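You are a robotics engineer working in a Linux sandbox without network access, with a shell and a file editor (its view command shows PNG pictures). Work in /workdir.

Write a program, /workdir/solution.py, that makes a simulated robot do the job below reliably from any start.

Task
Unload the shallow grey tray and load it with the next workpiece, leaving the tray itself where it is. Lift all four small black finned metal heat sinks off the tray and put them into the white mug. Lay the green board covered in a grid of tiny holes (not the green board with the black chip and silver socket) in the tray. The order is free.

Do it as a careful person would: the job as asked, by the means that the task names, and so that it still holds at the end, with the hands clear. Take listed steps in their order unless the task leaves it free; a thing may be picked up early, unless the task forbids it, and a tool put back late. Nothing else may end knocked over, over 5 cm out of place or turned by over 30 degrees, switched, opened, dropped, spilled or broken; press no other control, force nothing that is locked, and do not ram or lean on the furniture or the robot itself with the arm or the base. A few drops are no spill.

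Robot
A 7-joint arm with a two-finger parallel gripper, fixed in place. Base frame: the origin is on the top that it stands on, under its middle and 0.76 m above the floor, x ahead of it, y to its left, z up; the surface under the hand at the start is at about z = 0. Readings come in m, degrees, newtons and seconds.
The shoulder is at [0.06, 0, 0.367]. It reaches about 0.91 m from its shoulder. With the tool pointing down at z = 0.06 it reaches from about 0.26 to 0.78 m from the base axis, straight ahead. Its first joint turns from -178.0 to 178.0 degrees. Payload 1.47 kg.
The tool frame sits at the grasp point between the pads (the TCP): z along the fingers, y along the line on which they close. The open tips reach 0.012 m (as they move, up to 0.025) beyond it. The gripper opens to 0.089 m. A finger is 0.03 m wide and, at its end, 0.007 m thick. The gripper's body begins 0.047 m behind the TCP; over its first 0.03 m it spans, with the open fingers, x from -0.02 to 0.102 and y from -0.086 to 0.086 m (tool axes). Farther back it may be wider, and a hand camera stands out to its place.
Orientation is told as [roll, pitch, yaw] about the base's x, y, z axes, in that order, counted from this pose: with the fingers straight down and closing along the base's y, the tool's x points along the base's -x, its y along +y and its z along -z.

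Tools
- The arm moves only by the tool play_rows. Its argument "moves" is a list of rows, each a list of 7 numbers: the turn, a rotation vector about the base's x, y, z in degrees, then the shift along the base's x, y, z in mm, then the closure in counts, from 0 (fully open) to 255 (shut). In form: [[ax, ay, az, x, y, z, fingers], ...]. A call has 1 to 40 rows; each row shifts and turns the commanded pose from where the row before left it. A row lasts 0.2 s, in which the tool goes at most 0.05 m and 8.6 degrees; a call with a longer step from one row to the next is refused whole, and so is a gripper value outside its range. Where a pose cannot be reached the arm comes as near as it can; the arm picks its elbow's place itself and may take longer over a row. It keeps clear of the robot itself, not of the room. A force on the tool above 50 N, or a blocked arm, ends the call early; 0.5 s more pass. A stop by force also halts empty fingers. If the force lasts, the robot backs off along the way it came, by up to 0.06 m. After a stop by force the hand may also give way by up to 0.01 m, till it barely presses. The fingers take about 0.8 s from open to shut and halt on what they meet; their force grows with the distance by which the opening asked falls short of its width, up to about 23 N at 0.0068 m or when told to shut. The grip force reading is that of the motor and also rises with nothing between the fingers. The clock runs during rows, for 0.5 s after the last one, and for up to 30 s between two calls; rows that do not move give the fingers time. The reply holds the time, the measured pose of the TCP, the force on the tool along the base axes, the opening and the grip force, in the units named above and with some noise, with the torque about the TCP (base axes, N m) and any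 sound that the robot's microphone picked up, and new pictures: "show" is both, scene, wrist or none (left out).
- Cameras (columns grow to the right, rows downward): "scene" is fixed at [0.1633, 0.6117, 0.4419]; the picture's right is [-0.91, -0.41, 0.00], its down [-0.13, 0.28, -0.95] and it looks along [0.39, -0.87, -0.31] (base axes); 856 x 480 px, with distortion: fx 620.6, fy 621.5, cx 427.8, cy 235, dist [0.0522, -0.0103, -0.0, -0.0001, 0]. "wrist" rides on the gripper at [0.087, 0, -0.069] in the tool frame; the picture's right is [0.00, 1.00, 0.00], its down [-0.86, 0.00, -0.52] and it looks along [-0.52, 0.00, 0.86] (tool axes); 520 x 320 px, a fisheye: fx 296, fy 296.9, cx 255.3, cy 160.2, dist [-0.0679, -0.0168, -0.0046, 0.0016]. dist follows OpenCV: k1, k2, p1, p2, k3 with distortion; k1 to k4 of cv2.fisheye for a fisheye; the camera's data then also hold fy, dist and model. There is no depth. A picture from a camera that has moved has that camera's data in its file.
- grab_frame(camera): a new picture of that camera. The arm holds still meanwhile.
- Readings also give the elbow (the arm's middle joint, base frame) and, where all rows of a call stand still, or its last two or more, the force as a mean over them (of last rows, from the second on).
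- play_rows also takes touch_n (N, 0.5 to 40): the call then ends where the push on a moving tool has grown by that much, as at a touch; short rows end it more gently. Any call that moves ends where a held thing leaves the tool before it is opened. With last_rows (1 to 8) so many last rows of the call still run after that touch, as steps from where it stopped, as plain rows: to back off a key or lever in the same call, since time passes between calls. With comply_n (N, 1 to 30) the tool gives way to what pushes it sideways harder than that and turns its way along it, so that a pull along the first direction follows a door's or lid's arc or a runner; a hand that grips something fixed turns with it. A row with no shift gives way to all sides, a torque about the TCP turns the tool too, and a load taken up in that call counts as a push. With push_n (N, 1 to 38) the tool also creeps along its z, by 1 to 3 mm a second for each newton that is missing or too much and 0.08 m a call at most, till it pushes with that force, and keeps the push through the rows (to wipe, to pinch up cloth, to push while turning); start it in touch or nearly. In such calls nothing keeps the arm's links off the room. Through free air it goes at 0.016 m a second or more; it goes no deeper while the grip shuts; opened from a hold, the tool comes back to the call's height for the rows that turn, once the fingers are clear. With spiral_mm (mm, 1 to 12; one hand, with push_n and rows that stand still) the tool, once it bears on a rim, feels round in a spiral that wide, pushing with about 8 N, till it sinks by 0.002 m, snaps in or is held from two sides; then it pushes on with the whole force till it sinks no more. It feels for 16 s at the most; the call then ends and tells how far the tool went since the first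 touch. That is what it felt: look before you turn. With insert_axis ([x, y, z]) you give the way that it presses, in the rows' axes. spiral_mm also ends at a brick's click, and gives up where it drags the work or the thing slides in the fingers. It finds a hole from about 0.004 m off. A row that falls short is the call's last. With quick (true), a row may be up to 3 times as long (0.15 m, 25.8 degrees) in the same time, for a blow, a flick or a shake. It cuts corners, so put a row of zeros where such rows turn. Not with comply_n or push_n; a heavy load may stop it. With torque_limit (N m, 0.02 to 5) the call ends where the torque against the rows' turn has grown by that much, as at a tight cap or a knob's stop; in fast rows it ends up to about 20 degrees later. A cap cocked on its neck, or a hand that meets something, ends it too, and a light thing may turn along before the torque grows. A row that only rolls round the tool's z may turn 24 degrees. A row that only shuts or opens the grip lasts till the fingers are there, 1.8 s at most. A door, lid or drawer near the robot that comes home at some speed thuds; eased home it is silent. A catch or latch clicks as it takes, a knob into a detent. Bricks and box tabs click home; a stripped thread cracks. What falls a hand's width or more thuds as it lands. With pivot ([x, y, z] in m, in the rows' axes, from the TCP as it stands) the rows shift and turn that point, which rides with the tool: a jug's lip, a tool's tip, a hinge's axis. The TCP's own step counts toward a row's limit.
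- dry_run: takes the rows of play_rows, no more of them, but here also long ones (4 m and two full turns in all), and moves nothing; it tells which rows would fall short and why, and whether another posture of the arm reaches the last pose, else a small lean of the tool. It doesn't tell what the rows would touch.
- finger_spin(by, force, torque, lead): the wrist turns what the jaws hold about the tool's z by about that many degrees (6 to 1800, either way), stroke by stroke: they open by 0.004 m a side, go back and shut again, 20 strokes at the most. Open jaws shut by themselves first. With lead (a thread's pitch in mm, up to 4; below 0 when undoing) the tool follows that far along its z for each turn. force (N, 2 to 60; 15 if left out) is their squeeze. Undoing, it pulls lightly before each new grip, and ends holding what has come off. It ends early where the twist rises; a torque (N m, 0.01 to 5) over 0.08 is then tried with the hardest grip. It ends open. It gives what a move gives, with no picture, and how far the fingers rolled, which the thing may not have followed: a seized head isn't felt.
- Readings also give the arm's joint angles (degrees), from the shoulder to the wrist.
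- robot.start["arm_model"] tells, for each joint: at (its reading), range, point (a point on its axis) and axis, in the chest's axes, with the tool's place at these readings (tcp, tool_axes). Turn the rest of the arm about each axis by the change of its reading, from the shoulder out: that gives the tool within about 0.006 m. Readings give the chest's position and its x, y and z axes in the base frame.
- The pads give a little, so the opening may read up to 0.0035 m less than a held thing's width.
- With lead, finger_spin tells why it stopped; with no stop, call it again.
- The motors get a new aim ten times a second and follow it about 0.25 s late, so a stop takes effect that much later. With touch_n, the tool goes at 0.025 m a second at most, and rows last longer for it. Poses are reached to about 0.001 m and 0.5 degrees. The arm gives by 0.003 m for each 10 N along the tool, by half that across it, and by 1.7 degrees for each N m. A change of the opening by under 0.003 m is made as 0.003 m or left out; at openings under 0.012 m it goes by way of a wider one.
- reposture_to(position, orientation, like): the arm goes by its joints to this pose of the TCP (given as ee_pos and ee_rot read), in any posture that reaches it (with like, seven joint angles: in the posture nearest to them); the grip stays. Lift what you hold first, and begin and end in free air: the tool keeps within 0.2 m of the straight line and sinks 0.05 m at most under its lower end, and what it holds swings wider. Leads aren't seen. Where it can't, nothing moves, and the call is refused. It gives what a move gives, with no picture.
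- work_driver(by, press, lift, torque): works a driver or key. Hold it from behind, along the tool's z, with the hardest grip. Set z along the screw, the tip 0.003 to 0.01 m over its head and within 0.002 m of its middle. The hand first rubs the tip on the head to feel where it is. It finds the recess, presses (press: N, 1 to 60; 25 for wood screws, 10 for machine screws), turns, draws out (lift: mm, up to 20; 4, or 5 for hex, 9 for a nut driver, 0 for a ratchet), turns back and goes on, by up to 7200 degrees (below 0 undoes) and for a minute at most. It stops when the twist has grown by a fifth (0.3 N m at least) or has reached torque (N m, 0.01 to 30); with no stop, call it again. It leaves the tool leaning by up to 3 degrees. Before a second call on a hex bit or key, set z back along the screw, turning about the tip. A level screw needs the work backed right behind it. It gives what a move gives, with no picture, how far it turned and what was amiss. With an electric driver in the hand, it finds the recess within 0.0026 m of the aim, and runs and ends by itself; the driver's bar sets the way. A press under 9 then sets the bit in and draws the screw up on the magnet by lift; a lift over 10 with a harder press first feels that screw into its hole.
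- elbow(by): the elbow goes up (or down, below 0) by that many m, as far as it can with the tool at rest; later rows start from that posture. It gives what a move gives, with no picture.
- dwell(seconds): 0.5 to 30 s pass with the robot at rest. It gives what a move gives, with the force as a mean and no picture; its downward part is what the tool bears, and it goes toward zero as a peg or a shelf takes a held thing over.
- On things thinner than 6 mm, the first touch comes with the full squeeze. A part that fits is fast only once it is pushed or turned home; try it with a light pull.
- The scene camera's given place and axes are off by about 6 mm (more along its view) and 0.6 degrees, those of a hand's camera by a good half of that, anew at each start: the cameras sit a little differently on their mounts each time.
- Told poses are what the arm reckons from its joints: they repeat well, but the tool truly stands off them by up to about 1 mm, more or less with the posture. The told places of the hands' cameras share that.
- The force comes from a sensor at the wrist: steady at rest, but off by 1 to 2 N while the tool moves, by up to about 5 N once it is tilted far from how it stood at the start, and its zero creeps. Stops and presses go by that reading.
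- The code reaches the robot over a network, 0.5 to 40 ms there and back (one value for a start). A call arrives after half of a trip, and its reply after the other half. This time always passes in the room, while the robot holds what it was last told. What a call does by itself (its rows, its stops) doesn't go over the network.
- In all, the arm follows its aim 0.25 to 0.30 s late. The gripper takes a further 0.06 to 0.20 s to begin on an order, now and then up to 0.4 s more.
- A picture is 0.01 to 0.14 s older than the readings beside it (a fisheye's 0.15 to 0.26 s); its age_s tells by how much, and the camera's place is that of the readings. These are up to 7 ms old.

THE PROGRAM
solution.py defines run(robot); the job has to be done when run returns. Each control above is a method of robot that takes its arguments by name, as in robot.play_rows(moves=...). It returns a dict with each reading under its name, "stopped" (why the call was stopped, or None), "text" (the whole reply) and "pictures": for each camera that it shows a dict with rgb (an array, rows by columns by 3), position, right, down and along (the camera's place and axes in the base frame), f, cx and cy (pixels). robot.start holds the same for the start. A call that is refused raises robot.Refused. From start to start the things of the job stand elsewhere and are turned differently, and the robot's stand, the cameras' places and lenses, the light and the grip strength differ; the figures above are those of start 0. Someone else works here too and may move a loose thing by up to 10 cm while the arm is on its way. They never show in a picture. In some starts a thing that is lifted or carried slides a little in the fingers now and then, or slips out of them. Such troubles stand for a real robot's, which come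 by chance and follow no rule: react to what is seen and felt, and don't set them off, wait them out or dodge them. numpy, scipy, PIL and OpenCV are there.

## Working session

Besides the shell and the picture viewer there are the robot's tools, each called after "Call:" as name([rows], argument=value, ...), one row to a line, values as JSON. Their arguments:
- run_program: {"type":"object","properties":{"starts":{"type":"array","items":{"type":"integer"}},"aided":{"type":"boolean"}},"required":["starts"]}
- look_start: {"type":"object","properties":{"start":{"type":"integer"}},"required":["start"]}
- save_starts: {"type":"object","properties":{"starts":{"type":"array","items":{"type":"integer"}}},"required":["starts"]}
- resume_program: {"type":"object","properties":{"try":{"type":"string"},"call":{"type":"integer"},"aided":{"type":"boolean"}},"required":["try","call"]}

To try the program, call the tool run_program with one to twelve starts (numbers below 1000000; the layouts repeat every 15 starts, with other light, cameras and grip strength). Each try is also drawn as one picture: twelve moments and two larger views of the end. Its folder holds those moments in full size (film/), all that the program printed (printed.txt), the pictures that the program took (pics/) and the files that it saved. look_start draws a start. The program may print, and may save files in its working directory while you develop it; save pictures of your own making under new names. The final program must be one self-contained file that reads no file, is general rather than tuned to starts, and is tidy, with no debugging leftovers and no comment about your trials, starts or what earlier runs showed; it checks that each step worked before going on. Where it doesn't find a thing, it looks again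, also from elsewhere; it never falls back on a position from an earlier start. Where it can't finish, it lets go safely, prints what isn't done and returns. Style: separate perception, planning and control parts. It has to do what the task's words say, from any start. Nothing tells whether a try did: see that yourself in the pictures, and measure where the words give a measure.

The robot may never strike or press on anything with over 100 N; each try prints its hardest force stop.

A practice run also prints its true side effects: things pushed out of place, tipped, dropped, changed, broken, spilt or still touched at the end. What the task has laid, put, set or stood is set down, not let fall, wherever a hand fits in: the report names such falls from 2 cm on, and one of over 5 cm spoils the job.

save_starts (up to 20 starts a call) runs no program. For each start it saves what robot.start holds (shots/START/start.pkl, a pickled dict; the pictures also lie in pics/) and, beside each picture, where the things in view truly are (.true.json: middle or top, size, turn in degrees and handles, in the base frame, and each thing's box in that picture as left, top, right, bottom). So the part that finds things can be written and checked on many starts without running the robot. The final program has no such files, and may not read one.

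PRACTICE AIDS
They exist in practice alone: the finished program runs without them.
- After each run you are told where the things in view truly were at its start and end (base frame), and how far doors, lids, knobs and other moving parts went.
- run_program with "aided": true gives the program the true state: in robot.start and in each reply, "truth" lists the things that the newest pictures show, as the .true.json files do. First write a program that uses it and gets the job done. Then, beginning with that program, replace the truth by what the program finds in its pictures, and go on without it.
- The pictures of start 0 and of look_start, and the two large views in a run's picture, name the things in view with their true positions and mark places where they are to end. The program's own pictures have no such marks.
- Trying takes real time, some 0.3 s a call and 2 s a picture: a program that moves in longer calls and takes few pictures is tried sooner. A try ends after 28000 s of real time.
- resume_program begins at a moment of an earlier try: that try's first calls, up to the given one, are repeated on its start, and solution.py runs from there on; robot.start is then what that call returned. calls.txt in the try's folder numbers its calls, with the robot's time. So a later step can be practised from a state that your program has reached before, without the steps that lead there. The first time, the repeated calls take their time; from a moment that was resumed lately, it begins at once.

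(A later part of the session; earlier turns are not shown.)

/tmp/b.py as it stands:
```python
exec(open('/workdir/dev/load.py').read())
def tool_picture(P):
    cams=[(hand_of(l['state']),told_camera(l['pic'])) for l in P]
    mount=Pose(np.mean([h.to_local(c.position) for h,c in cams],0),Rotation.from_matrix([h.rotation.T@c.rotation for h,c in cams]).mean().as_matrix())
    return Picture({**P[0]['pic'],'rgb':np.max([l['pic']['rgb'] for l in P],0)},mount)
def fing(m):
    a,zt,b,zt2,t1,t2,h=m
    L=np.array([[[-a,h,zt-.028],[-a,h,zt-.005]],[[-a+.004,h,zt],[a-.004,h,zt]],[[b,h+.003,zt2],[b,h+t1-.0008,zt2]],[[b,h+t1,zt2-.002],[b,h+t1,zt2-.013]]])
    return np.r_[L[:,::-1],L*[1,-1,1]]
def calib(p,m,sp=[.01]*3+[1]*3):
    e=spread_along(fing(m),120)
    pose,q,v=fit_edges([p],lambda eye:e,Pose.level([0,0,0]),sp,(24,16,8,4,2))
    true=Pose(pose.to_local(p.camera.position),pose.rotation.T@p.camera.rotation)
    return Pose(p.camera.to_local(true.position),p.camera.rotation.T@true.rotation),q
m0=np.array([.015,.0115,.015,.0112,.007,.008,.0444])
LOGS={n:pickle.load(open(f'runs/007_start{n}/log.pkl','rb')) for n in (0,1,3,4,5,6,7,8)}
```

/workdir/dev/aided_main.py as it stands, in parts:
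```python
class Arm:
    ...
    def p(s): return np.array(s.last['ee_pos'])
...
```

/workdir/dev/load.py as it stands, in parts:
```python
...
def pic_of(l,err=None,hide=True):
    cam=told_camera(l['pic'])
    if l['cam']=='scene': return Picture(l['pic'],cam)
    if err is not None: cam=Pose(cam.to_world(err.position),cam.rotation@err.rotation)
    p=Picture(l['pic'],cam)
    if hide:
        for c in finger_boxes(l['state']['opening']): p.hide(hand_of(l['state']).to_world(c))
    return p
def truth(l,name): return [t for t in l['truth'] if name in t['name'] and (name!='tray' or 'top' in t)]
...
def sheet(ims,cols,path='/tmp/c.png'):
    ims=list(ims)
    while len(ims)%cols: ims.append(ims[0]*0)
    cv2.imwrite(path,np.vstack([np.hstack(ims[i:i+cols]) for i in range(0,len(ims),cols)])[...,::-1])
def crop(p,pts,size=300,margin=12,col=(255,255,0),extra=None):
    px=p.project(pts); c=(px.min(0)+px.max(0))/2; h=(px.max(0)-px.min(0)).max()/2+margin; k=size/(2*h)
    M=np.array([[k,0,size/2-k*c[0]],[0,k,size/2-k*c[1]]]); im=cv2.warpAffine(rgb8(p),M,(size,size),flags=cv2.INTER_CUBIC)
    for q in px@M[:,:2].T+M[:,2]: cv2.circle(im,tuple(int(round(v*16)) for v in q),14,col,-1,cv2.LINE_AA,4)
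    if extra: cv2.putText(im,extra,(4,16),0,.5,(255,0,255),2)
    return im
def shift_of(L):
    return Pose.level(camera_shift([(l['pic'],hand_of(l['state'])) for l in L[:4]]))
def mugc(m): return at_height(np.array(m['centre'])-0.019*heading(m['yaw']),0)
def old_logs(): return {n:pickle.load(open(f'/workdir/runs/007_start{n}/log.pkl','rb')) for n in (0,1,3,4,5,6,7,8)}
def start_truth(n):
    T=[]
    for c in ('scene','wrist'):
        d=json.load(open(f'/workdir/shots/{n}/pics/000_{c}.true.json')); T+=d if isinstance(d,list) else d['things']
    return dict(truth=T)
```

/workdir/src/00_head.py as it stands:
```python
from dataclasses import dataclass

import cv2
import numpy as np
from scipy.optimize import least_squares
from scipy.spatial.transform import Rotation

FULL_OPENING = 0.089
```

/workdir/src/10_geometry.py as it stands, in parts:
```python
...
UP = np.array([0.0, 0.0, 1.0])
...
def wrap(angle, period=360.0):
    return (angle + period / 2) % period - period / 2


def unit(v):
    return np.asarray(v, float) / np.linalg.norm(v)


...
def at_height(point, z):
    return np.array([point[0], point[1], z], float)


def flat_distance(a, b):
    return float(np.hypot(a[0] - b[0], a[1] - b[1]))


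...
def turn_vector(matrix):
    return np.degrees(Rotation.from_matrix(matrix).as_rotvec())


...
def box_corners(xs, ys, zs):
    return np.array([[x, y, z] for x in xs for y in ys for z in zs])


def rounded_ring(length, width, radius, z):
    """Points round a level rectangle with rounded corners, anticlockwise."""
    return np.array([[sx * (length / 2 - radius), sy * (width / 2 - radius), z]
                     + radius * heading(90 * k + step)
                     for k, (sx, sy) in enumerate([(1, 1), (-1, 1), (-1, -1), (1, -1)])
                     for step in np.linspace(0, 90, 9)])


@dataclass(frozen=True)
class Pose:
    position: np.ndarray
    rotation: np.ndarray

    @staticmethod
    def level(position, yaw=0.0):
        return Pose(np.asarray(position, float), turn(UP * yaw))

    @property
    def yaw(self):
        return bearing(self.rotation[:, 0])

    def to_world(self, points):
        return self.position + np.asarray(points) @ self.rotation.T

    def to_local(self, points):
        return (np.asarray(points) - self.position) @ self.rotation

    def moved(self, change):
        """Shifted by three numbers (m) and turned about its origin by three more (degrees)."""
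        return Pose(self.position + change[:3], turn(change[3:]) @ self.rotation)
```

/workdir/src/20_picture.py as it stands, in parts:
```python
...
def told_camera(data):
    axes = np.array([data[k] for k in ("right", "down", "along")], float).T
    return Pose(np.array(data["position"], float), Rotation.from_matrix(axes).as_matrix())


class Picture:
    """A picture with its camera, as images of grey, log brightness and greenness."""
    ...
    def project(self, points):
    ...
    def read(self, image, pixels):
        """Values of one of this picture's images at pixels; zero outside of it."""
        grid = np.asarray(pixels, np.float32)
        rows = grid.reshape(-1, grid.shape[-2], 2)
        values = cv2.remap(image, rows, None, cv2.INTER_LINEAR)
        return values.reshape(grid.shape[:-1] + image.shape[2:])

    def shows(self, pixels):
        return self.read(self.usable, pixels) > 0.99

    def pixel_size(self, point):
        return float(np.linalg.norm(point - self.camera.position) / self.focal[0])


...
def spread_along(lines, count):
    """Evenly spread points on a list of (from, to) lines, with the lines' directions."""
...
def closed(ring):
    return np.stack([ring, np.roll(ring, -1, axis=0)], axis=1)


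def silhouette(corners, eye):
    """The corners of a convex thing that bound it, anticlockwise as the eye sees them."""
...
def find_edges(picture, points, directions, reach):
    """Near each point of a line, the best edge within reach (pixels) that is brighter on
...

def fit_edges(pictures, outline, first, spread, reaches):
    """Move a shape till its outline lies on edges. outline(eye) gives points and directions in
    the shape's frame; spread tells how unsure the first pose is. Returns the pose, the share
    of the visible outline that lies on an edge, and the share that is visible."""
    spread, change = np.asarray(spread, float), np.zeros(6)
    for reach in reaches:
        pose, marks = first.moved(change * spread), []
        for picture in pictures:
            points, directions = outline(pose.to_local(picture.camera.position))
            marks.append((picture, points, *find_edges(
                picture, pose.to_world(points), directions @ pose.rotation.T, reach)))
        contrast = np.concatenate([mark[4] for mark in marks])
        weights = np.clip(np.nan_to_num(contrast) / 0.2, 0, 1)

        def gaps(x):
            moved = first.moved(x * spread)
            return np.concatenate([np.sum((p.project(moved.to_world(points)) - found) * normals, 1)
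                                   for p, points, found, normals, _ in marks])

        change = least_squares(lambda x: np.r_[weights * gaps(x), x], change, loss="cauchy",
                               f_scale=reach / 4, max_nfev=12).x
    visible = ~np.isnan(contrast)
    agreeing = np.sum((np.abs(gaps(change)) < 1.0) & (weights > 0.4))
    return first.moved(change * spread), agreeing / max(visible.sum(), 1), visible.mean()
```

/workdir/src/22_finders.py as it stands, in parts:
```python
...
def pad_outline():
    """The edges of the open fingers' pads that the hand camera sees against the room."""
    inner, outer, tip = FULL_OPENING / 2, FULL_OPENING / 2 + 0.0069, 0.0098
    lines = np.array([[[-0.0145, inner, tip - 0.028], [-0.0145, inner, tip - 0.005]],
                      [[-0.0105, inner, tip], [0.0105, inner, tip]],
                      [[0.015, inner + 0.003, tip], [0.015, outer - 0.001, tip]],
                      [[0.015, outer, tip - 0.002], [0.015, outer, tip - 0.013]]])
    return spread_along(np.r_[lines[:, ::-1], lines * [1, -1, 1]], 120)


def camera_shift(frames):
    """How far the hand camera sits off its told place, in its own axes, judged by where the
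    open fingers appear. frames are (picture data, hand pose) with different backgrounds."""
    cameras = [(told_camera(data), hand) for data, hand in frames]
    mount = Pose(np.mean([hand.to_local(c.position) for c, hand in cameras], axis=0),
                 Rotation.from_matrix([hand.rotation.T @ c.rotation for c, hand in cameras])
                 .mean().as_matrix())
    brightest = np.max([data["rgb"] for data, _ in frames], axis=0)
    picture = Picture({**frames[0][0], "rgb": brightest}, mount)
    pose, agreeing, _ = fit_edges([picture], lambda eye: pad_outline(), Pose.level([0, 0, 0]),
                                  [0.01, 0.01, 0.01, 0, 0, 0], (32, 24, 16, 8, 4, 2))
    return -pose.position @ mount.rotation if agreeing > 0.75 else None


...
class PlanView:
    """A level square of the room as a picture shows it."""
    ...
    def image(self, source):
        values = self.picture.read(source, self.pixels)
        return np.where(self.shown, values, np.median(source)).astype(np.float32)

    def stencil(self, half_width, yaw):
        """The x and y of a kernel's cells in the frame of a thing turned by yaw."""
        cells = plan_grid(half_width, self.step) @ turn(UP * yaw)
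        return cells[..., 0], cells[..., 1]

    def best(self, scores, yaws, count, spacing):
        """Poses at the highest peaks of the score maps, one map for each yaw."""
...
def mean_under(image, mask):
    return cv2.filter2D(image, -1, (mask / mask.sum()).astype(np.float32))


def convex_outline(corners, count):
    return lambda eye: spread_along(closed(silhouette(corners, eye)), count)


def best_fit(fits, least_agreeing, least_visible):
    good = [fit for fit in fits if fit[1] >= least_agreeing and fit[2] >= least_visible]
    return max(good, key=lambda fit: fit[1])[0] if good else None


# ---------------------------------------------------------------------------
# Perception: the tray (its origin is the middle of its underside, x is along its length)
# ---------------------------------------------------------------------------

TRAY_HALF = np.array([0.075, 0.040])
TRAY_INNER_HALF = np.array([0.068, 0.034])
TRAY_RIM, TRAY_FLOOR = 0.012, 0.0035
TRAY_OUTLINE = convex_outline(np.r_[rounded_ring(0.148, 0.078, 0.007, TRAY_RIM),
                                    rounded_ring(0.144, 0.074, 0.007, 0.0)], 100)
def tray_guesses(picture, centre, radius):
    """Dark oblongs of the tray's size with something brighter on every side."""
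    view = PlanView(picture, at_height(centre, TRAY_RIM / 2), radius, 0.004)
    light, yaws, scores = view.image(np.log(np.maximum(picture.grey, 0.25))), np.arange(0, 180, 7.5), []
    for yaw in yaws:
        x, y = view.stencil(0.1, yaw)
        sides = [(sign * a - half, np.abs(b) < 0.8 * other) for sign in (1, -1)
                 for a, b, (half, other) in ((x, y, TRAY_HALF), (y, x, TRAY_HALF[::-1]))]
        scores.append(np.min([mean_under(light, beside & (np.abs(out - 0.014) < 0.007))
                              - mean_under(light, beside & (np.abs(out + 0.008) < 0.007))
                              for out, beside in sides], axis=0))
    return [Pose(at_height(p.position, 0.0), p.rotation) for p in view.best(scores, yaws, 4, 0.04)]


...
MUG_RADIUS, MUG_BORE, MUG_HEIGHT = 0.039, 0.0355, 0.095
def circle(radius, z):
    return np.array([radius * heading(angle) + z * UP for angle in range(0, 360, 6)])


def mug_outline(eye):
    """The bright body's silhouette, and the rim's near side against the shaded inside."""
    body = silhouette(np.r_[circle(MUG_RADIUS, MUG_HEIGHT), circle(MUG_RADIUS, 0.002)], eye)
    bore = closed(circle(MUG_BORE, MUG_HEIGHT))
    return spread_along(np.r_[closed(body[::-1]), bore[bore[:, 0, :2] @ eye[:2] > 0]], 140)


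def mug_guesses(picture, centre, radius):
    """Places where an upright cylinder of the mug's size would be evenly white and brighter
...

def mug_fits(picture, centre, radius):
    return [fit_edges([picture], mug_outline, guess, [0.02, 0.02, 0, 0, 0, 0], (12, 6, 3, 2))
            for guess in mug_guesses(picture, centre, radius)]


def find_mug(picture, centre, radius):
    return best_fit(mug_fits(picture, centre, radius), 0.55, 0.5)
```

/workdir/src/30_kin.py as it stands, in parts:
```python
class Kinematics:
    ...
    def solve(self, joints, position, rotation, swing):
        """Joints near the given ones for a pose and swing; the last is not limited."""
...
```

```bash
cd /workdir && sed -i 's/view.image(np.log(np.maximum(picture.grey, 0.25)))/view.image(picture.light)/' src/22_finders.py && cat > /tmp/a.py <<'E'
exec(open('/workdir/dev/load.py').read())
ims=[];Tr=[];Fa=[]
for n in range(35):
    s=pickle.load(open(f'shots/{n}/start.pkl','rb')); l=start_truth(n); d=s['pictures']['scene']; p=Picture(d,told_camera(d))
    tc=truth(l,'tray')[0]['top']
    G=tray_guesses(p,[0,0,0],.85); F=[fit_edges([p],TRAY_OUTLINE,g.moved(np.array([0,0,0,0,0,y])),[.01,.01,0.001,0,0,8],(12,8,5,3,2)) for g in G for y in (0,-25,25)]
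    rows=[]
    for a,q,v in F:
        px=p.project(a.to_world(box_corners(np.linspace(-.065,.065,14),np.linspace(-.033,.033,8),[.006]))); rgb=np.log(p.read(p.rgb,px)+.06)
        ins=p.read(p.light,px); hi=ins>np.median(ins)
        sat=np.ptp(rgb[hi],axis=1).mean() if hi.any() else 1
        rows.append((flat_distance(a.position,tc),q,v,sat,np.std(ins[hi]) if hi.any() else 1,a))
    t=max([r for r in rows if r[0]<.045],key=lambda r:r[1],default=None); f=max([r for r in rows if r[0]>=.045],key=lambda r:r[1])
    print(n,t and np.array(t[:5]),np.array(f[:5]))
    if f[1]>.66: a=f[5]; ims.append(crop(p,a.to_world(TRAY_OUTLINE(a.to_local(p.camera.position))[0]),250,30,extra=str(n)))
sheet(ims,6)
E
python /tmp/a.py
```

```text
0 [0.011 0.77  1.    0.128 0.124] [0.294 0.59  1.    0.12  0.25 ]
1 [0.014 0.94  1.    0.205 0.106] [0.285 0.57  1.    0.138 0.214]
2 [0.022 0.82  1.    0.207 0.16 ] [0.63  0.44  1.    0.483 0.066]
3 [0.006 0.95  1.    0.202 0.217] [0.176 0.549 0.71  0.175 0.576]
4 [0.008 0.82  1.    0.211 0.156] [0.312 0.79  1.    0.11  0.271]
5 [0.015 0.83  1.    0.216 0.2  ] [0.224 0.51  1.    0.103 0.258]
6 [0.012 0.91  1.    0.148 0.096] [0.25  0.6   1.    0.126 0.198]
7 [0.011 0.85  1.    0.092 0.255] [0.362 0.43  1.    0.227 0.324]
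8 [0.006 0.92  1.    0.298 0.12 ] [0.287 0.54  1.    0.094 0.217]
9 [0.006 0.92  1.    0.198 0.157] [0.334 0.46  1.    0.235 0.309]
10 [0.    0.88  1.    0.172 0.265] [0.775 0.62  1.    0.189 0.067]
11 [0.027 0.94  1.    0.195 0.143] [0.285 0.66  1.    0.083 0.218]
12 [0.012 0.93  1.    0.142 0.154] [0.094 0.41  1.    0.138 0.203]
13 [0.036 0.73  1.    0.343 0.171] [0.603 0.556 0.72  0.192 0.628]
14 [0.007 0.84  1.    0.159 0.201] [0.221 0.53  1.    0.099 0.234]
15 [0.006 0.83  1.    0.106 0.137] [0.29  0.66  1.    0.132 0.25 ]
16 [0.011 0.92  1.    0.171 0.203] [0.255 0.6   1.    0.113 0.25 ]
17 [0.006 0.89  1.    0.088 0.229] [0.696 0.53  1.    0.214 0.338]
18 [0.005 0.86  1.    0.016 0.143] [0.568 0.58  1.    0.53  0.214]
19 [0.021 0.86  1.    0.121 0.183] [0.071 0.54  1.    0.127 0.118]
20 [0.017 0.97  1.    0.187 0.197] [0.327 0.54  1.    0.168 0.216]
21 [0.027 0.89  1.    0.191 0.198] [0.226 0.69  1.    0.111 0.269]
22 [0.004 0.96  1.    0.153 0.132] [0.691 0.5   1.    0.145 0.276]
23 [0.015 0.8   1.    0.068 0.166] [0.279 0.6   1.    0.191 0.242]
24 [0.015 0.71  1.    0.148 0.206] [0.4   0.5   1.    0.474 0.127]
25 [0.008 0.86  1.    0.11  0.122] [0.239 0.57  1.    0.15  0.326]
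26 [0.008 0.95  1.    0.037 0.18 ] [0.935 0.66  1.    0.567 0.238]
27 [0.007 0.92  1.    0.319 0.113] [0.281 0.64  1.    0.1   0.219]
28 [0.006 0.97  1.    0.176 0.201] [0.09  0.48  1.    0.113 0.321]
29 [0.02  0.92  1.    0.198 0.227] [1.548 0.64  1.    0.058 0.254]
30 [0.022 0.71  1.    0.134 0.155] [0.596 0.53  1.    0.633 0.211]
31 [0.012 0.91  1.    0.174 0.145] [0.679 0.53  1.    0.227 0.291]
32 [0.003 0.96  1.    0.096 0.206] [1.083 0.51  1.    0.304 0.206]
33 [0.009 0.89  1.    0.125 0.205] [0.251 0.39  1.    0.263 0.226]
34 [0.011 0.9   1.    0.186 0.215] [1.226 0.5   0.66  0.193 0.344]
```

View /tmp/c.png

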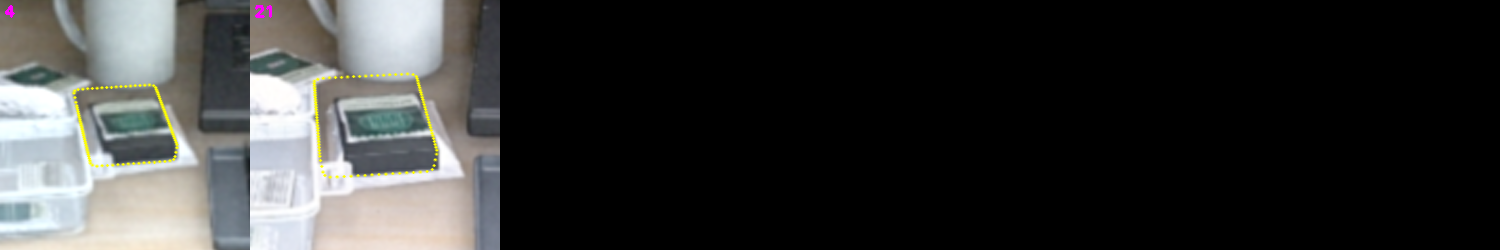

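```bash
cd /workdir && python - <<'E'
s=open('src/20_picture.py').read()
i=s.index('def fit_edges')
s=s[:i]+'''@dataclass(frozen=True)
class Fit:
    """A pose, how well the pictures agree with it (0 to 1) and the share that they show."""
    pose: Pose
    quality: float
    visible: float


def ranked(fits, least_quality, least_visible):
    """The poses of the good fits, best first, one for each place."""
    poses = []
    for fit in sorted(fits, key=lambda fit: -fit.quality):
        if (fit.quality >= least_quality and fit.visible >= least_visible
                and all(flat_distance(fit.pose.position, p.position) > 0.015 for p in poses)):
            poses.append(fit.pose)
    return poses


def fit_edges(pictures, outline, first, spread, reaches):
    """Move a shape till its outline lies on edges. outline(eye) gives points and directions in
    the shape's frame; spread tells how unsure the first pose is (see Pose.moved)."""
    steps = np.diag(np.asarray(spread, float))[np.nonzero(spread)]
    change = np.zeros(len(steps))
    for reach in reaches:
        pose, marks = first.moved(change @ steps), []
        for picture in pictures:
            points, directions = outline(pose.to_local(picture.camera.position))
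            marks.append((picture, points, *find_edges(
                picture, pose.to_world(points), directions @ pose.rotation.T, reach)))

        def gaps(x):
            moved = first.moved(x @ steps)
            return np.concatenate([np.sum((p.project(moved.to_world(points)) - found) * normals, 1)
                                   for p, points, found, normals, _ in marks])

        contrast = np.concatenate([mark[4] for mark in marks])
        trust = np.clip(np.nan_to_num(contrast) / 0.2, 0, 1)
        gap = gaps(change)
        slopes = np.array([gaps(change + 0.01 * e) - gap for e in np.eye(len(steps))]).T / 0.01
        offset = gap - slopes @ change
        for scale in reach * np.array([1.0, 0.5, 0.25, 0.25, 0.25]):
            weighted = slopes.T * trust ** 2 / (1 + (gap / scale) ** 2)
            change = -np.linalg.solve(weighted @ slopes + np.eye(len(steps)), weighted @ offset)
            change = np.clip(change, -3, 3)
            gap = offset + slopes @ change
    visible = ~np.isnan(contrast)
    agreeing = np.sum((np.abs(gap) < 1.0) & (trust > 0.4))
    return Fit(first.moved(change @ steps), agreeing / max(visible.sum(), 1), visible.mean())


'''
open('src/20_picture.py','w').write(s)
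s=open('src/22_finders.py').read()
s=s.replace('''    pose, agreeing, _ = fit_edges([picture], lambda eye: pad_outline(), Pose.level([0, 0, 0]),
                                  [0.01, 0.01, 0.01, 0, 0, 0], (32, 24, 16, 8, 4, 2))
    return -pose.position @ mount.rotation if agreeing > 0.75 else None''','''    fit = fit_edges([picture], lambda eye: pad_outline(), Pose.level([0, 0, 0]),
                    [0.01, 0.01, 0.01, 0, 0, 0], (32, 24, 16, 8, 4, 2))
    return -fit.pose.position @ mount.rotation if fit.quality > 0.75 else None''')
i=s.index('def best_fit'); j=s.index('# ----',i); s=s[:i]+s[j:]
i=s.index('    return [Pose(at_height(p.position, 0.0), p.rotation) for p in view.best'); j=s.index('# ----',i)
s=s[:i]+'''    return [Pose.level(at_height(p.position, 0.0), p.yaw + offset)
            for p in view.best(scores, yaws, 4, 0.04) for offset in (0, -25, 25)]


def tray_fits(picture, centre, radius):
    spread = [0.015, 0.015, 0.0 if picture.fisheye else 0.004, 0, 0, 10]
    return [fit_edges([picture], TRAY_OUTLINE, guess, spread, (12, 8, 5, 3, 2))
            for guess in tray_guesses(picture, centre, radius)]


'''+s[j:]
i=s.index('def mug_fits')
s=s[:i]+'''def mug_fits(picture, centre, radius):
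    spread = [0.015, 0.015, 0.0 if picture.fisheye else 0.004, 0, 0, 0]
    return [fit_edges([picture], mug_outline, guess, spread, (12, 6, 3, 2))
            for guess in mug_guesses(picture, centre, radius)]


# ---------------------------------------------------------------------------
# Perception: the heat sinks (origin in the middle, lying on any face)
# ---------------------------------------------------------------------------

SINK_SIZES = [(0.023, 0.025, 0.016), (0.016, 0.025, 0.023), (0.023, 0.016, 0.025)]


def sink_outline(size):
    return convex_outline(box_corners(*[(-side / 2 + 0.0004, side / 2 - 0.0004) for side in size]), 48)


def sink_guesses(picture, centre, radius, count):
    """Small spots that are darker than what lies round them."""
    view = PlanView(picture, centre, radius, 0.002)
    light = view.image(picture.light)
    x, y = view.stencil(0.03, 0.0)
    distance, angle = np.hypot(x, y), np.degrees(np.arctan2(y, x))
    around = [mean_under(light, (np.abs(distance - 0.022) < 0.005) & (np.abs(wrap(angle - a)) < 23))
              for a in range(0, 360, 45)]
    score = np.mean(np.sort(around, axis=0)[1:5], axis=0) - mean_under(light, distance < 0.011)
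    return view.best([score - 0.15], [0.0], count, 0.012)


def sink_fit(pictures, guess, size, height_spread):
    spread = [0.004, 0.004, height_spread, 0, 0, 12]
    return fit_edges(pictures, sink_outline(size), guess, spread, (6, 4, 3, 2))


'''
open('src/22_finders.py','w').write(s)
E
cat > /tmp/a.py <<'E'
exec(open('/workdir/dev/load.py').read())
bad=0
for n in range(35):
    s=pickle.load(open(f'shots/{n}/start.pkl','rb')); l=start_truth(n); d=s['pictures']['scene']; p=Picture(d,told_camera(d))
    tc=truth(l,'tray')[0]['top']; mc=mugc(truth(l,'mug')[0]); out=[]
    for F,c in ((tray_fits(p,[0,0,0],.85),tc),(mug_fits(p,tc,.5),mc)):
        t=max([f for f in F if flat_distance(f.pose.position,c)<.05],key=lambda f:f.quality); f=max([f for f in F if flat_distance(f.pose.position,c)>=.05],key=lambda f:f.quality)
        out.append(f"{flat_distance(t.pose.position,c)*1000:.0f}:{t.quality:.2f}/{f.quality:.2f}")
    print(n,*out,end=' | ')
print()
for n,L in old_logs().items():
    e=shift_of(L); print('start',n,e.position*1000)
    mc=mugc(truth(L[3],'mug')[0]); t=truth(L[0],'tray')[0]; T=Pose.level(at_height(t['top'],0),t['yaw'])
    o=[]
    for i in (0,1,2,4,8):
        p=pic_of(L[i],e); f=max(tray_fits(p,T.position,.15),key=lambda f:f.quality); o.append(f"{T.to_local(f.pose.position)[:2].round(4)*1000}{wrap(f.pose.yaw-T.yaw,180):.1f} {f.quality:.2f}")
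    print('  T',*o,sep=' |'); o=[]
    for i in [1,3]+[i for i,l in enumerate(L) if l['tag']=='overmug'][:2]:
        p=pic_of(L[i],e); F=mug_fits(p,mc,.2); f=max(F,key=lambda f:f.quality); o.append(f"{((f.pose.position-mc)@T.rotation)[:2].round(4)*1000} {f.quality:.2f}/{f.visible:.1f} ({max([g.quality for g in F if flat_distance(g.pose.position,mc)>.03],default=0):.2f})")
    print('  M',*o,sep=' |')
E
python /tmp/a.py
```

```text
0 11:0.79/0.41 14:0.85/0.45 | 1 14:0.92/0.40 9:0.79/0.26 | 2 22:0.84/0.44 16:0.79/0.44 | 3 5:0.94/0.47 16:0.81/0.23 | 4 7:0.80/0.54 20:0.87/0.51 | 5 13:0.84/0.48 14:0.81/0.36 | 6 10:0.69/0.40 34:0.72/0.31 | 7 11:0.85/0.41 19:0.69/0.38 | 8 4:0.92/0.43 22:0.85/0.46 | 9 8:0.95/0.45 28:0.79/0.24 | 10 1:0.86/0.48 16:0.84/0.43 | 11 16:0.91/0.51 28:0.88/0.19 | 12 8:0.96/0.39 11:0.79/0.31 | 13 33:0.73/0.48 9:0.89/0.28 | 14 7:0.79/0.50 14:0.89/0.28 | 15 6:0.83/0.44 18:0.90/0.50 | 16 3:0.90/0.49 23:0.87/0.31 | 17 6:0.89/0.53 18:0.74/0.37 | 18 4:0.87/0.54 23:0.92/0.52 | 19 19:0.86/0.41 17:0.79/0.36 | 20 5:0.96/0.46 19:0.82/0.26 | 21 24:0.89/0.49 4:0.89/0.44 | 22 3:0.97/0.52 7:0.79/0.35 | 23 9:0.80/0.48 32:0.91/0.46 | 24 17:0.72/0.51 6:0.72/0.61 | 25 8:0.88/0.43 17:0.84/0.36 | 26 7:0.94/0.50 10:0.73/0.37 | 27 2:0.94/0.46 24:0.86/0.55 | 28 3:0.97/0.52 13:0.72/0.34 | 29 20:0.91/0.50 21:0.71/0.33 | Traceback (most recent call last):
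  File "/tmp/a.py", line 7, in <module>
    t=max([f for f in F if flat_distance(f.pose.position,c)<.05],key=lambda f:f.quality); f=max([f for f in F if flat_distance(f.pose.position,c)>=.05],key=lambda f:f.quality)
ValueError: max() iterable argument is empty
```

```bash
cd /workdir && sed -i 's/for n in range(35):/for n in range(30,35):/; s/c)<.05\]/c)<.08]/; s/c)>=.05\]/c)>=.08]/' /tmp/a.py && python /tmp/a.py
```

```text
30 27:0.75/0.31 52:0.57/0.45 | 31 12:0.92/0.42 11:0.84/0.27 | 32 7:0.96/0.51 2:0.75/0.32 | 33 8:0.89/0.38 10:0.77/0.31 | 34 6:0.87/0.48 17:0.73/0.32 | 
start 0 nanTraceback (most recent call last):
  File "/tmp/a.py", line 16, in <module>
    p=pic_of(L[i],e); f=max(tray_fits(p,T.position,.15),key=lambda f:f.quality); o.append(f"{T.to_local(f.pose.position)[:2].round(4)*1000}{wrap(f.pose.yaw-T.yaw,180):.1f} {f.quality:.2f}")
  File "<string>", line 8, in pic_of
  File "/workdir/src/10_geometry.py", line 86, in to_world
    return self.position + np.asarray(points) @ self.rotation.T
                           ~~~~~~~~~~~~~~~~~~~^~~~~~~~~~~~~~~~~
ValueError: matmul: Input operand 0 does not have enough dimensions (has 0, gufunc core with signature (n?,k),(k,m?)->(n?,m?) requires 1)
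```

```bash
cd /workdir && cat > /tmp/c.py <<'E'
exec(open('/tmp/b.py').read())
GT=pickle.load(open('/tmp/GT.pkl','rb'))
for n,L in LOGS.items():
    p=tool_picture(L[:4])
    for sp in ([.01]*3+[0]*3,[.01]*3+[.1]*3):
        f=fit_edges([p],lambda e:pad_outline(),Pose.level([0,0,0]),sp,(32,24,16,8,4,2)); print(n,-f.pose.position@p.camera.rotation*1000,turn_vector(f.pose.rotation),round(f.quality,2),end=' | ')
    print(GT[n][:3])
E
python /tmp/c.py
```

```text
0 [-1.798  2.48   3.713] [0. 0. 0.] 0.71 | 0 [-1.758  2.296  3.554] [-0.085  0.009  0.078] 0.77 | [-2.465  1.64   3.158]
1 [-3.196  3.082  7.068] [0. 0. 0.] 0.77 | 1 [-3.183  3.063  7.045] [-0.042  0.012  0.043] 0.79 | [-3.285  2.481  7.301]
3 [-0.367  3.252 -8.004] [0. 0. 0.] 0.98 | 3 [-0.381  3.173 -8.073] [ 0.055  0.012 -0.054] 0.93 | [-1.003  2.256 -7.963]
4 [-0.146  0.82   3.871] [0. 0. 0.] 0.81 | 4 [-0.148  0.814  3.874] [-0.007  0.013  0.009] 0.8 | [-0.532 -0.059  3.366]
5 [ 2.829  1.324 -8.185] [0. 0. 0.] 1.0 | 5 [ 2.822  1.289 -8.195] [ 0.051  0.011 -0.036] 1.0 | [ 1.297  1.342 -8.444]
6 [-1.03  -0.441 -4.879] [0. 0. 0.] 0.83 | 6 [-1.058 -0.553 -4.947] [ 0.073  0.01  -0.071] 0.83 | [-0.888 -0.664 -5.072]
7 [ 1.602 -0.898  2.137] [0. 0. 0.] 0.8 | 7 [ 1.603 -0.907  2.143] [-0.016  0.009  0.022] 0.8 | [-2.186 -0.844  2.159]
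8 [  1.928   3.635 -10.767] [0. 0. 0.] 0.94 | 8 [  1.936   3.646 -10.82 ] [ 0.041  0.012 -0.039] 0.91 | [  0.912   3.746 -10.873]
```

```bash
cd /workdir && sed -i 's/FULL_OPENING \/ 2 + 0.0069/FULL_OPENING \/ 2 + 0.0076/; s/if fit.quality > 0.75 else None/if fit.quality > 0.55 else None/' src/22_finders.py && python /tmp/c.py && sed -i 's/for n in range(30,35):/for n in range(0):/' /tmp/a.py && python /tmp/a.py
```

```text
0 [-1.602  1.998  3.395] [0. 0. 0.] 0.92 | 0 [-1.647  1.972  3.375] [-0.146  0.008  0.129] 0.98 | [-2.465  1.64   3.158]
1 [-3.172  3.077  7.045] [0. 0. 0.] 0.93 | 1 [-3.188  3.089  7.051] [-0.035  0.013  0.037] 0.92 | [-3.285  2.481  7.301]
3 [-0.403  2.939 -8.273] [0. 0. 0.] 1.0 | 3 [-0.401  2.95  -8.255] [ 0.06   0.006 -0.055] 1.0 | [-1.003  2.256 -7.963]
4 [-0.124  0.701  3.733] [0. 0. 0.] 0.98 | 4 [-0.125  0.71   3.73 ] [0.004 0.006 0.002] 0.98 | [-0.532 -0.059  3.366]
5 [ 2.812  0.946 -8.516] [0. 0. 0.] 0.98 | 5 [ 2.819  0.983 -8.496] [ 0.052 -0.    -0.04 ] 1.0 | [ 1.297  1.342 -8.444]
6 [-1.118 -0.724 -5.087] [0. 0. 0.] 0.99 | 6 [-1.101 -0.721 -5.088] [ 0.092  0.008 -0.09 ] 0.99 | [-0.888 -0.664 -5.072]
7 [ 1.625 -0.955  2.126] [0. 0. 0.] 0.99 | 7 [ 1.608 -0.959  2.136] [-0.017  0.009  0.024] 0.99 | [-2.186 -0.844  2.159]
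8 [  1.908   3.378 -10.984] [0. 0. 0.] 0.97 | 8 [  1.915   3.39  -10.986] [ 0.056  0.002 -0.049] 0.97 | [  0.912   3.746 -10.873]

start 0 [-1.602  1.998  3.395]
  T |[-0.3  0.9]-0.0 0.81 |[0.7 2.4]-0.6 0.89 |[1.8 0.1]-0.7 0.96 |[154.9 -30.6]86.5 0.78 |[0.3 2.1]-0.5 0.88
  M |[ 4.5 -2.6] 0.60/1.0 (0.24) |[1.6 0.5] 0.71/1.0 (0.25) |[  29.  -184.7] 0.36/0.6 (0.36)
start 1 [-3.172  3.077  7.045]
  T |[-0.2  1.1]0.6 0.79 |[0.2 2.2]-0.1 0.82 |[1.7 1.4]-0.3 0.95 |[-0.2  2.1]-0.4 0.64 |[158.5  34.5]87.3 1.00
  M |[ 3.1 -0.1] 0.66/1.0 (0.34) |[1.6 1.1] 0.77/1.0 (0.24) |[-0.6  1.4] 0.45/0.9 (0.27) |[-0.5  1.2] 0.43/0.9 (0.25)
start 3 [-0.403  2.939 -8.273]
  T |[-1.1  1.6]0.3 0.87 |[-0.1  2.1]0.3 0.90 |[2.1 2.1]0.2 0.95 |[0.2 2.1]-0.0 0.80 |[0.3 2.1]0.0 0.94
  M |[2.3 1.3] 0.70/1.0 (0.29) |[1.3 1.5] 0.80/1.0 (0.23) |[-0.3  1.1] 0.52/0.9 (0.22) |[-0.1  1.1] 0.57/0.9 (0.27)
start 4 [-0.124  0.701  3.733]
  T |[-1.9 -0. ]1.1 0.82 |[153.3 -32.8]87.4 0.92 |[ 0.4 -0. ]0.1 0.98 |[-1.   0.5]0.3 0.76 |[-1.2  0.6]0.3 0.85
  M |[1.  0.1] 0.62/1.0 (0.27) |[0.3 1.5] 0.79/1.0 (0.28) |[-2.1  1.4] 0.46/0.9 (0.19) |[-2.   1.6] 0.50/0.9 (0.18)
start 5 [ 2.812  0.946 -8.516]
  T |[ 0.1 -0.1]0.4 0.83 |[0.  1.9]0.1 0.85 |[2.9 2.5]-0.1 1.00 |[155.9 -30.1]87.4 0.74 |[-0.3  0.8]0.3 0.87
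  M |[1.9 0.1] 0.76/1.0 (0.28) |[ 2.4 -0.1] 0.76/1.0 (0.30) |[-0.8  0.5] 0.46/0.9 (0.20) |[-0.7  0.7] 0.46/0.9 (0.17)
start 6 [-1.118 -0.724 -5.087]
  T |[-0.1  0.7]0.3 0.74 |[0.8 0.1]0.4 0.82 |[1.7 0.9]0.3 0.96 |[156.3 -29.3]87.5 0.80 |[1.3 0.9]0.4 0.85
  M |[ 3.  -0.3] 0.64/1.0 (0.26) |[3.6 0.9] 0.78/1.0 (0.23) |[-0.5 -0.1] 0.45/0.9 (0.29) |[-0.3 -0.3] 0.52/0.9 (0.24)
start 7 [ 1.625 -0.955  2.126]
  T |[-0.1 -1.4]0.6 0.81 |[0.5 1.7]-0.1 0.87 |[4.  1.7]-0.3 0.98 |[ 1.1 -0.3]0.2 0.85 |[ 0.9 -0.4]0.1 0.99
  M |[ 1.8 -0.9] 0.69/1.0 (0.31) |[ 1.2 -2.3] 0.80/1.0 (0.26) |[-0.6 -1. ] 0.54/0.9 (0.26) |[-0.5 -0.8] 0.56/0.9 (0.32)
start 8 [  1.908   3.378 -10.984]
  T |[-1.5 -0.7]0.0 0.72 |[-0.3  2.1]0.3 0.84 |[3.4 2.2]-0.1 0.99 |[0.5 0.4]0.1 0.79 |[0.3 0.1]-0.1 0.85
  M |[1.6 0.1] 0.64/1.0 (0.39) |[ 1.2 -0.6] 0.76/1.0 (0.24) |[-25.1  16.6] 0.27/1.0 (0.27) |[-0.6 -0.6] 0.50/0.9 (0.27)
```

```bash
cd /workdir && cat > /tmp/a.py <<'E'
exec(open('/workdir/dev/load.py').read())
ims=[]
for n,L in old_logs().items():
    if n not in (1,4,8,6): continue
    e=shift_of(L); mc=mugc(truth(L[3],'mug')[0])
    for i in [1,3,7]:
        p=pic_of(L[i],e); f=fit_edges([p],mug_outline,Pose.level(mc),[.015,.015,0,0,0,0],(12,6,3,2)); a=f.pose
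        pts,d=mug_outline(a.to_local(p.camera.position)); fo,nn,c=find_edges(p,a.to_world(pts),d,2)
        ok=(abs(((fo-p.project(a.to_world(pts)))*nn).sum(1))<1)&(c>.08)
        im=crop(p,a.to_world(pts),400,20,extra=f'{n} {f.quality:.2f}'); ims.append(im)
sheet(ims,4)
E
python /tmp/a.py
```

```text
(no output)
```

View /tmp/c.png

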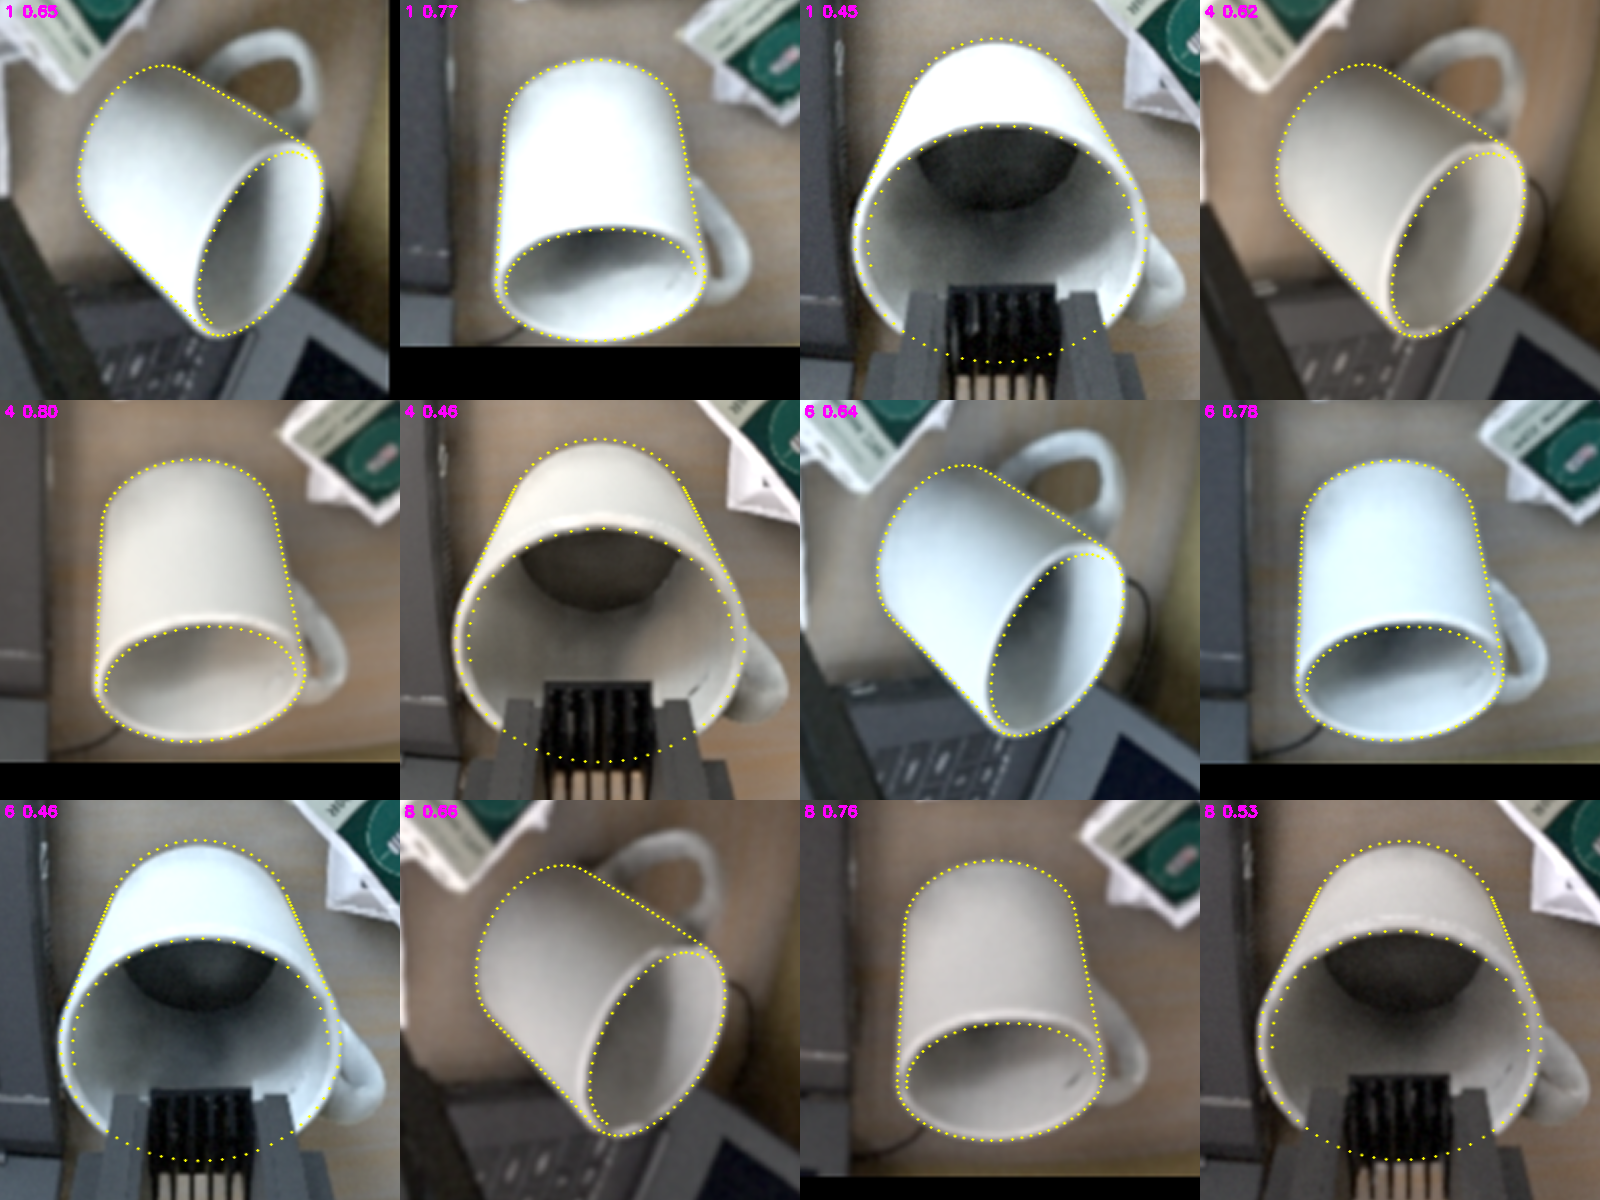

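```bash
cd /workdir && python - <<'E'
s=open('src/20_picture.py').read()
s=s.replace('''    agreeing = np.sum((np.abs(gap) < 1.0) & (trust > 0.4))
''','''    tolerance = 0.7 + 0.0005 / min(p.pixel_size(first.position) for p in pictures)
    agreeing = np.sum((np.abs(gap) < tolerance) & (trust > 0.4))
''')
s=s.replace('''    def shows(self, pixels):''','''    def typical(self, image, points):
        """The median of one of this picture's images over the points that it shows."""
        pixels = self.project(points)
        values = self.read(image, pixels)[self.shows(pixels)]
        return float(np.median(values)) if len(values) else np.nan

    def shows(self, pixels):''')
open('src/20_picture.py','w').write(s)
s=open('src/00_head.py').read().replace('import dataclass','import dataclass, replace'); open('src/00_head.py','w').write(s)
s=open('src/22_finders.py').read()
i=s.index('def tray_fits'); j=s.index('# ----',i)
s=s[:i]+'''def tray_fits(picture, centre, radius):
    spread = [0.015, 0.015, 0.0 if picture.fisheye else 0.004, 0, 0, 10]
    fits = [fit_edges([picture], TRAY_OUTLINE, guess, spread, (12, 8, 5, 3, 2))
            for guess in tray_guesses(picture, centre, radius)]
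    return [if_dark(fit, picture, TRAY_HALF, TRAY_RIM / 2, 0.3) for fit in fits]


'''+s[j:]
s=s.replace('''def convex_outline(corners, count):
    return lambda eye: spread_along(closed(silhouette(corners, eye)), count)

''','''def convex_outline(corners, count):
    return lambda eye: spread_along(closed(silhouette(corners, eye)), count)


def if_dark(fit, picture, half, z, margin):
    """The fit, marked down unless its oblong is darker than the surroundings and not green."""
    inside = fit.pose.to_world(box_corners(*np.outer(half, np.linspace(-0.8, 0.8, 9)), [z]))
    ring = closed(rounded_ring(*2 * (half + 0.009), 0.009, z))
    outside = fit.pose.to_world(spread_along(ring, 40)[0])
    darker = picture.typical(picture.light, outside) - picture.typical(picture.light, inside)
    greener = picture.typical(picture.green, inside) - np.median(picture.green)
    factor = np.clip(darker / margin, 0, 1) * np.clip((0.16 - greener) / 0.08, 0, 1)
    return replace(fit, quality=fit.quality * np.nan_to_num(factor))

''')
s=s.replace("circle(MUG_RADIUS, 0.002)]","circle(0.038, 0.005)]").replace("bore[bore[:, 0, :2] @ eye[:2] > 0]","bore[bore[:, 0, :2] @ unit(eye[:2]) > 0.012]")
i=s.index('def sink_fit(')
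s=s[:i]+'''def sink_fit(pictures, guess, size, height_spread):
    spread = [0.004, 0.004, height_spread, 0, 0, 12]
    fit = fit_edges(pictures, sink_outline(size), guess, spread, (6, 4, 3, 2))
    return if_dark(fit, pictures[0], np.array(size[:2]) / 2, 0.0, 0.4)


'''
open('src/22_finders.py','w').write(s)
E
cat > /tmp/a.py <<'E'
exec(open('/workdir/dev/load.py').read())
ims=[]
for n,L in old_logs().items():
    e=shift_of(L); t=truth(L[0],'tray')[0]; T=Pose.level(at_height(t['top'],0),t['yaw']); print('start',n)
    for i in (0,3,4,8,11) if n==0 else (0,3,4):
        p=pic_of(L[i],e); hs=truth(L[i],'heat sink'); t0=time.time()
        G=sink_guesses(p,T.position+.0115*UP,.35,14)
        F=[max([sink_fit([p],Pose.level(g.position,y),SINK_SIZES[0],0) for y in range(0,180,30)],key=lambda f:f.quality) for g in G]
        o=[];fa=[]
        for f in F:
            h=min(hs,key=lambda h:flat_distance(h['centre'],f.pose.position)); d=flat_distance(h['centre'],f.pose.position)
            if d<.012: o.append(f"{d*1000:.1f},{wrap(f.pose.yaw-h['yaw'],90):.0f}:{f.quality:.2f}")
            else:
                fa.append(round(f.quality,2))
                if f.quality>.6: ims.append(crop(p,f.pose.to_world(sink_outline(SINK_SIZES[0])(f.pose.to_local(p.camera.position))[0]),160,20,extra=f'{n} {i} {f.quality:.2f}'))
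        print('  ',i,*o,'| false',*sorted(fa)[::-1][:3],'t',round(time.time()-t0,1))
sheet(ims,8)
E
python /tmp/a.py
```

```text
start 0
   0 1.7,0:0.96 0.9,-0:0.92 1.8,-0:1.00 1.8,0:1.00 | false 0.69 0.54 0.35 t 0.4
   3 2.2,-0:1.00 2.3,-0:1.00 2.3,-0:1.00 | false 0.74 0.69 0.39 t 0.3
   4 1.7,1:0.85 0.9,-0:0.94 1.2,-1:0.90 1.1,-0:1.00 | false 0.56 0.53 0.52 t 0.3
   8 0.8,-0:0.90 0.9,-0:0.94 1.2,-0:0.90 | false 0.74 0.56 0.52 t 0.4
   11 1.4,-1:0.88 1.1,-0:1.00 | false 0.62 0.61 0.58 t 0.4
start 1
   0 0.8,-1:0.92 0.8,-0:0.85 1.6,0:1.00 8.3,2:0.75 | false 0.62 0.6 0.58 t 0.4
   3 0.7,-1:0.98 0.6,-0:1.00 1.1,0:1.00 | false 0.71 0.67 0.62 t 0.5
   4 0.5,0:0.92 5.6,31:0.71 1.0,1:0.90 0.5,0:1.00 | false 0.8 0.74 0.73 t 0.5
start 3
   0 1.3,0:0.81 1.2,1:0.85 2.1,-0:1.00 1.2,-0:1.00 | false 0.6 0.53 0.25 t 0.4
   3 0.7,-1:0.98 0.5,0:1.00 1.1,1:1.00 0.8,-1:1.00 | false 0.72 0.58 0.3 t 0.4
   4 0.9,1:0.83 0.8,1:0.94 1.4,0:0.90 0.7,-1:1.00 | false 0.79 0.78 0.64 t 0.4
start 4
   0 2.4,0:0.81 2.3,1:0.85 2.4,0:1.00 2.1,1:1.00 | false 0.62 0.6 0.52 t 0.4
   3 1.9,1:0.92 1.9,1:1.00 2.0,1:1.00 | false 0.58 0.54 0.21 t 0.4
   4 1.1,-1:0.71 2.1,0:0.94 2.2,1:0.90 2.1,0:1.00 | false 0.78 0.6 0.5 t 0.4
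start 5
   0 0.9,-1:0.81 0.9,-0:0.83 1.2,-0:1.00 1.3,2:0.79 | false 0.56 0.43 0.34 t 0.4
   3 1.2,0:0.90 1.3,1:1.00 1.4,0:1.00 1.4,-1:1.00 | false 0.58 0.56 0.52 t 0.5
   4 0.8,0:0.81 0.5,0:0.92 0.9,1:0.85 0.7,-0:1.00 | false 0.91 0.79 0.56 t 0.5
start 6
   0 0.4,2:0.83 0.5,0:0.85 0.0,1:1.00 0.4,1:1.00 | false 0.6 0.6 0.54 t 0.5
   3 0.8,1:1.00 1.0,0:1.00 1.1,0:1.00 1.4,0:1.00 | false 0.71 0.56 0.5 t 0.4
   4 0.4,0:0.85 0.3,1:0.96 0.1,1:0.88 0.3,-0:1.00 | false 0.65 0.58 0.54 t 0.4
start 7
   0 3.0,0:0.98 3.1,-0:0.90 2.9,0:1.00 2.8,-1:1.00 | false 0.58 0.52 0.49 t 0.5
   3 2.8,-1:1.00 2.8,-0:1.00 2.8,-0:1.00 2.9,-1:1.00 | false 0.58 0.41 0.29 t 0.5
   4 1.9,0:0.81 2.0,0:0.94 2.1,0:0.88 2.0,-0:1.00 | false 0.65 0.55 0.46 t 0.5
start 8
   0 1.1,0:0.85 1.8,0:0.92 1.7,1:1.00 1.6,0:0.96 | false 0.6 0.39 0.32 t 0.4
   3 1.6,-0:0.88 1.6,1:1.00 1.6,1:1.00 | false 0.6 0.56 0.5 t 0.4
   4 1.4,10:0.81 0.9,0:0.94 0.9,1:0.90 0.8,0:1.00 | false 0.79 0.67 0.48 t 0.5
```

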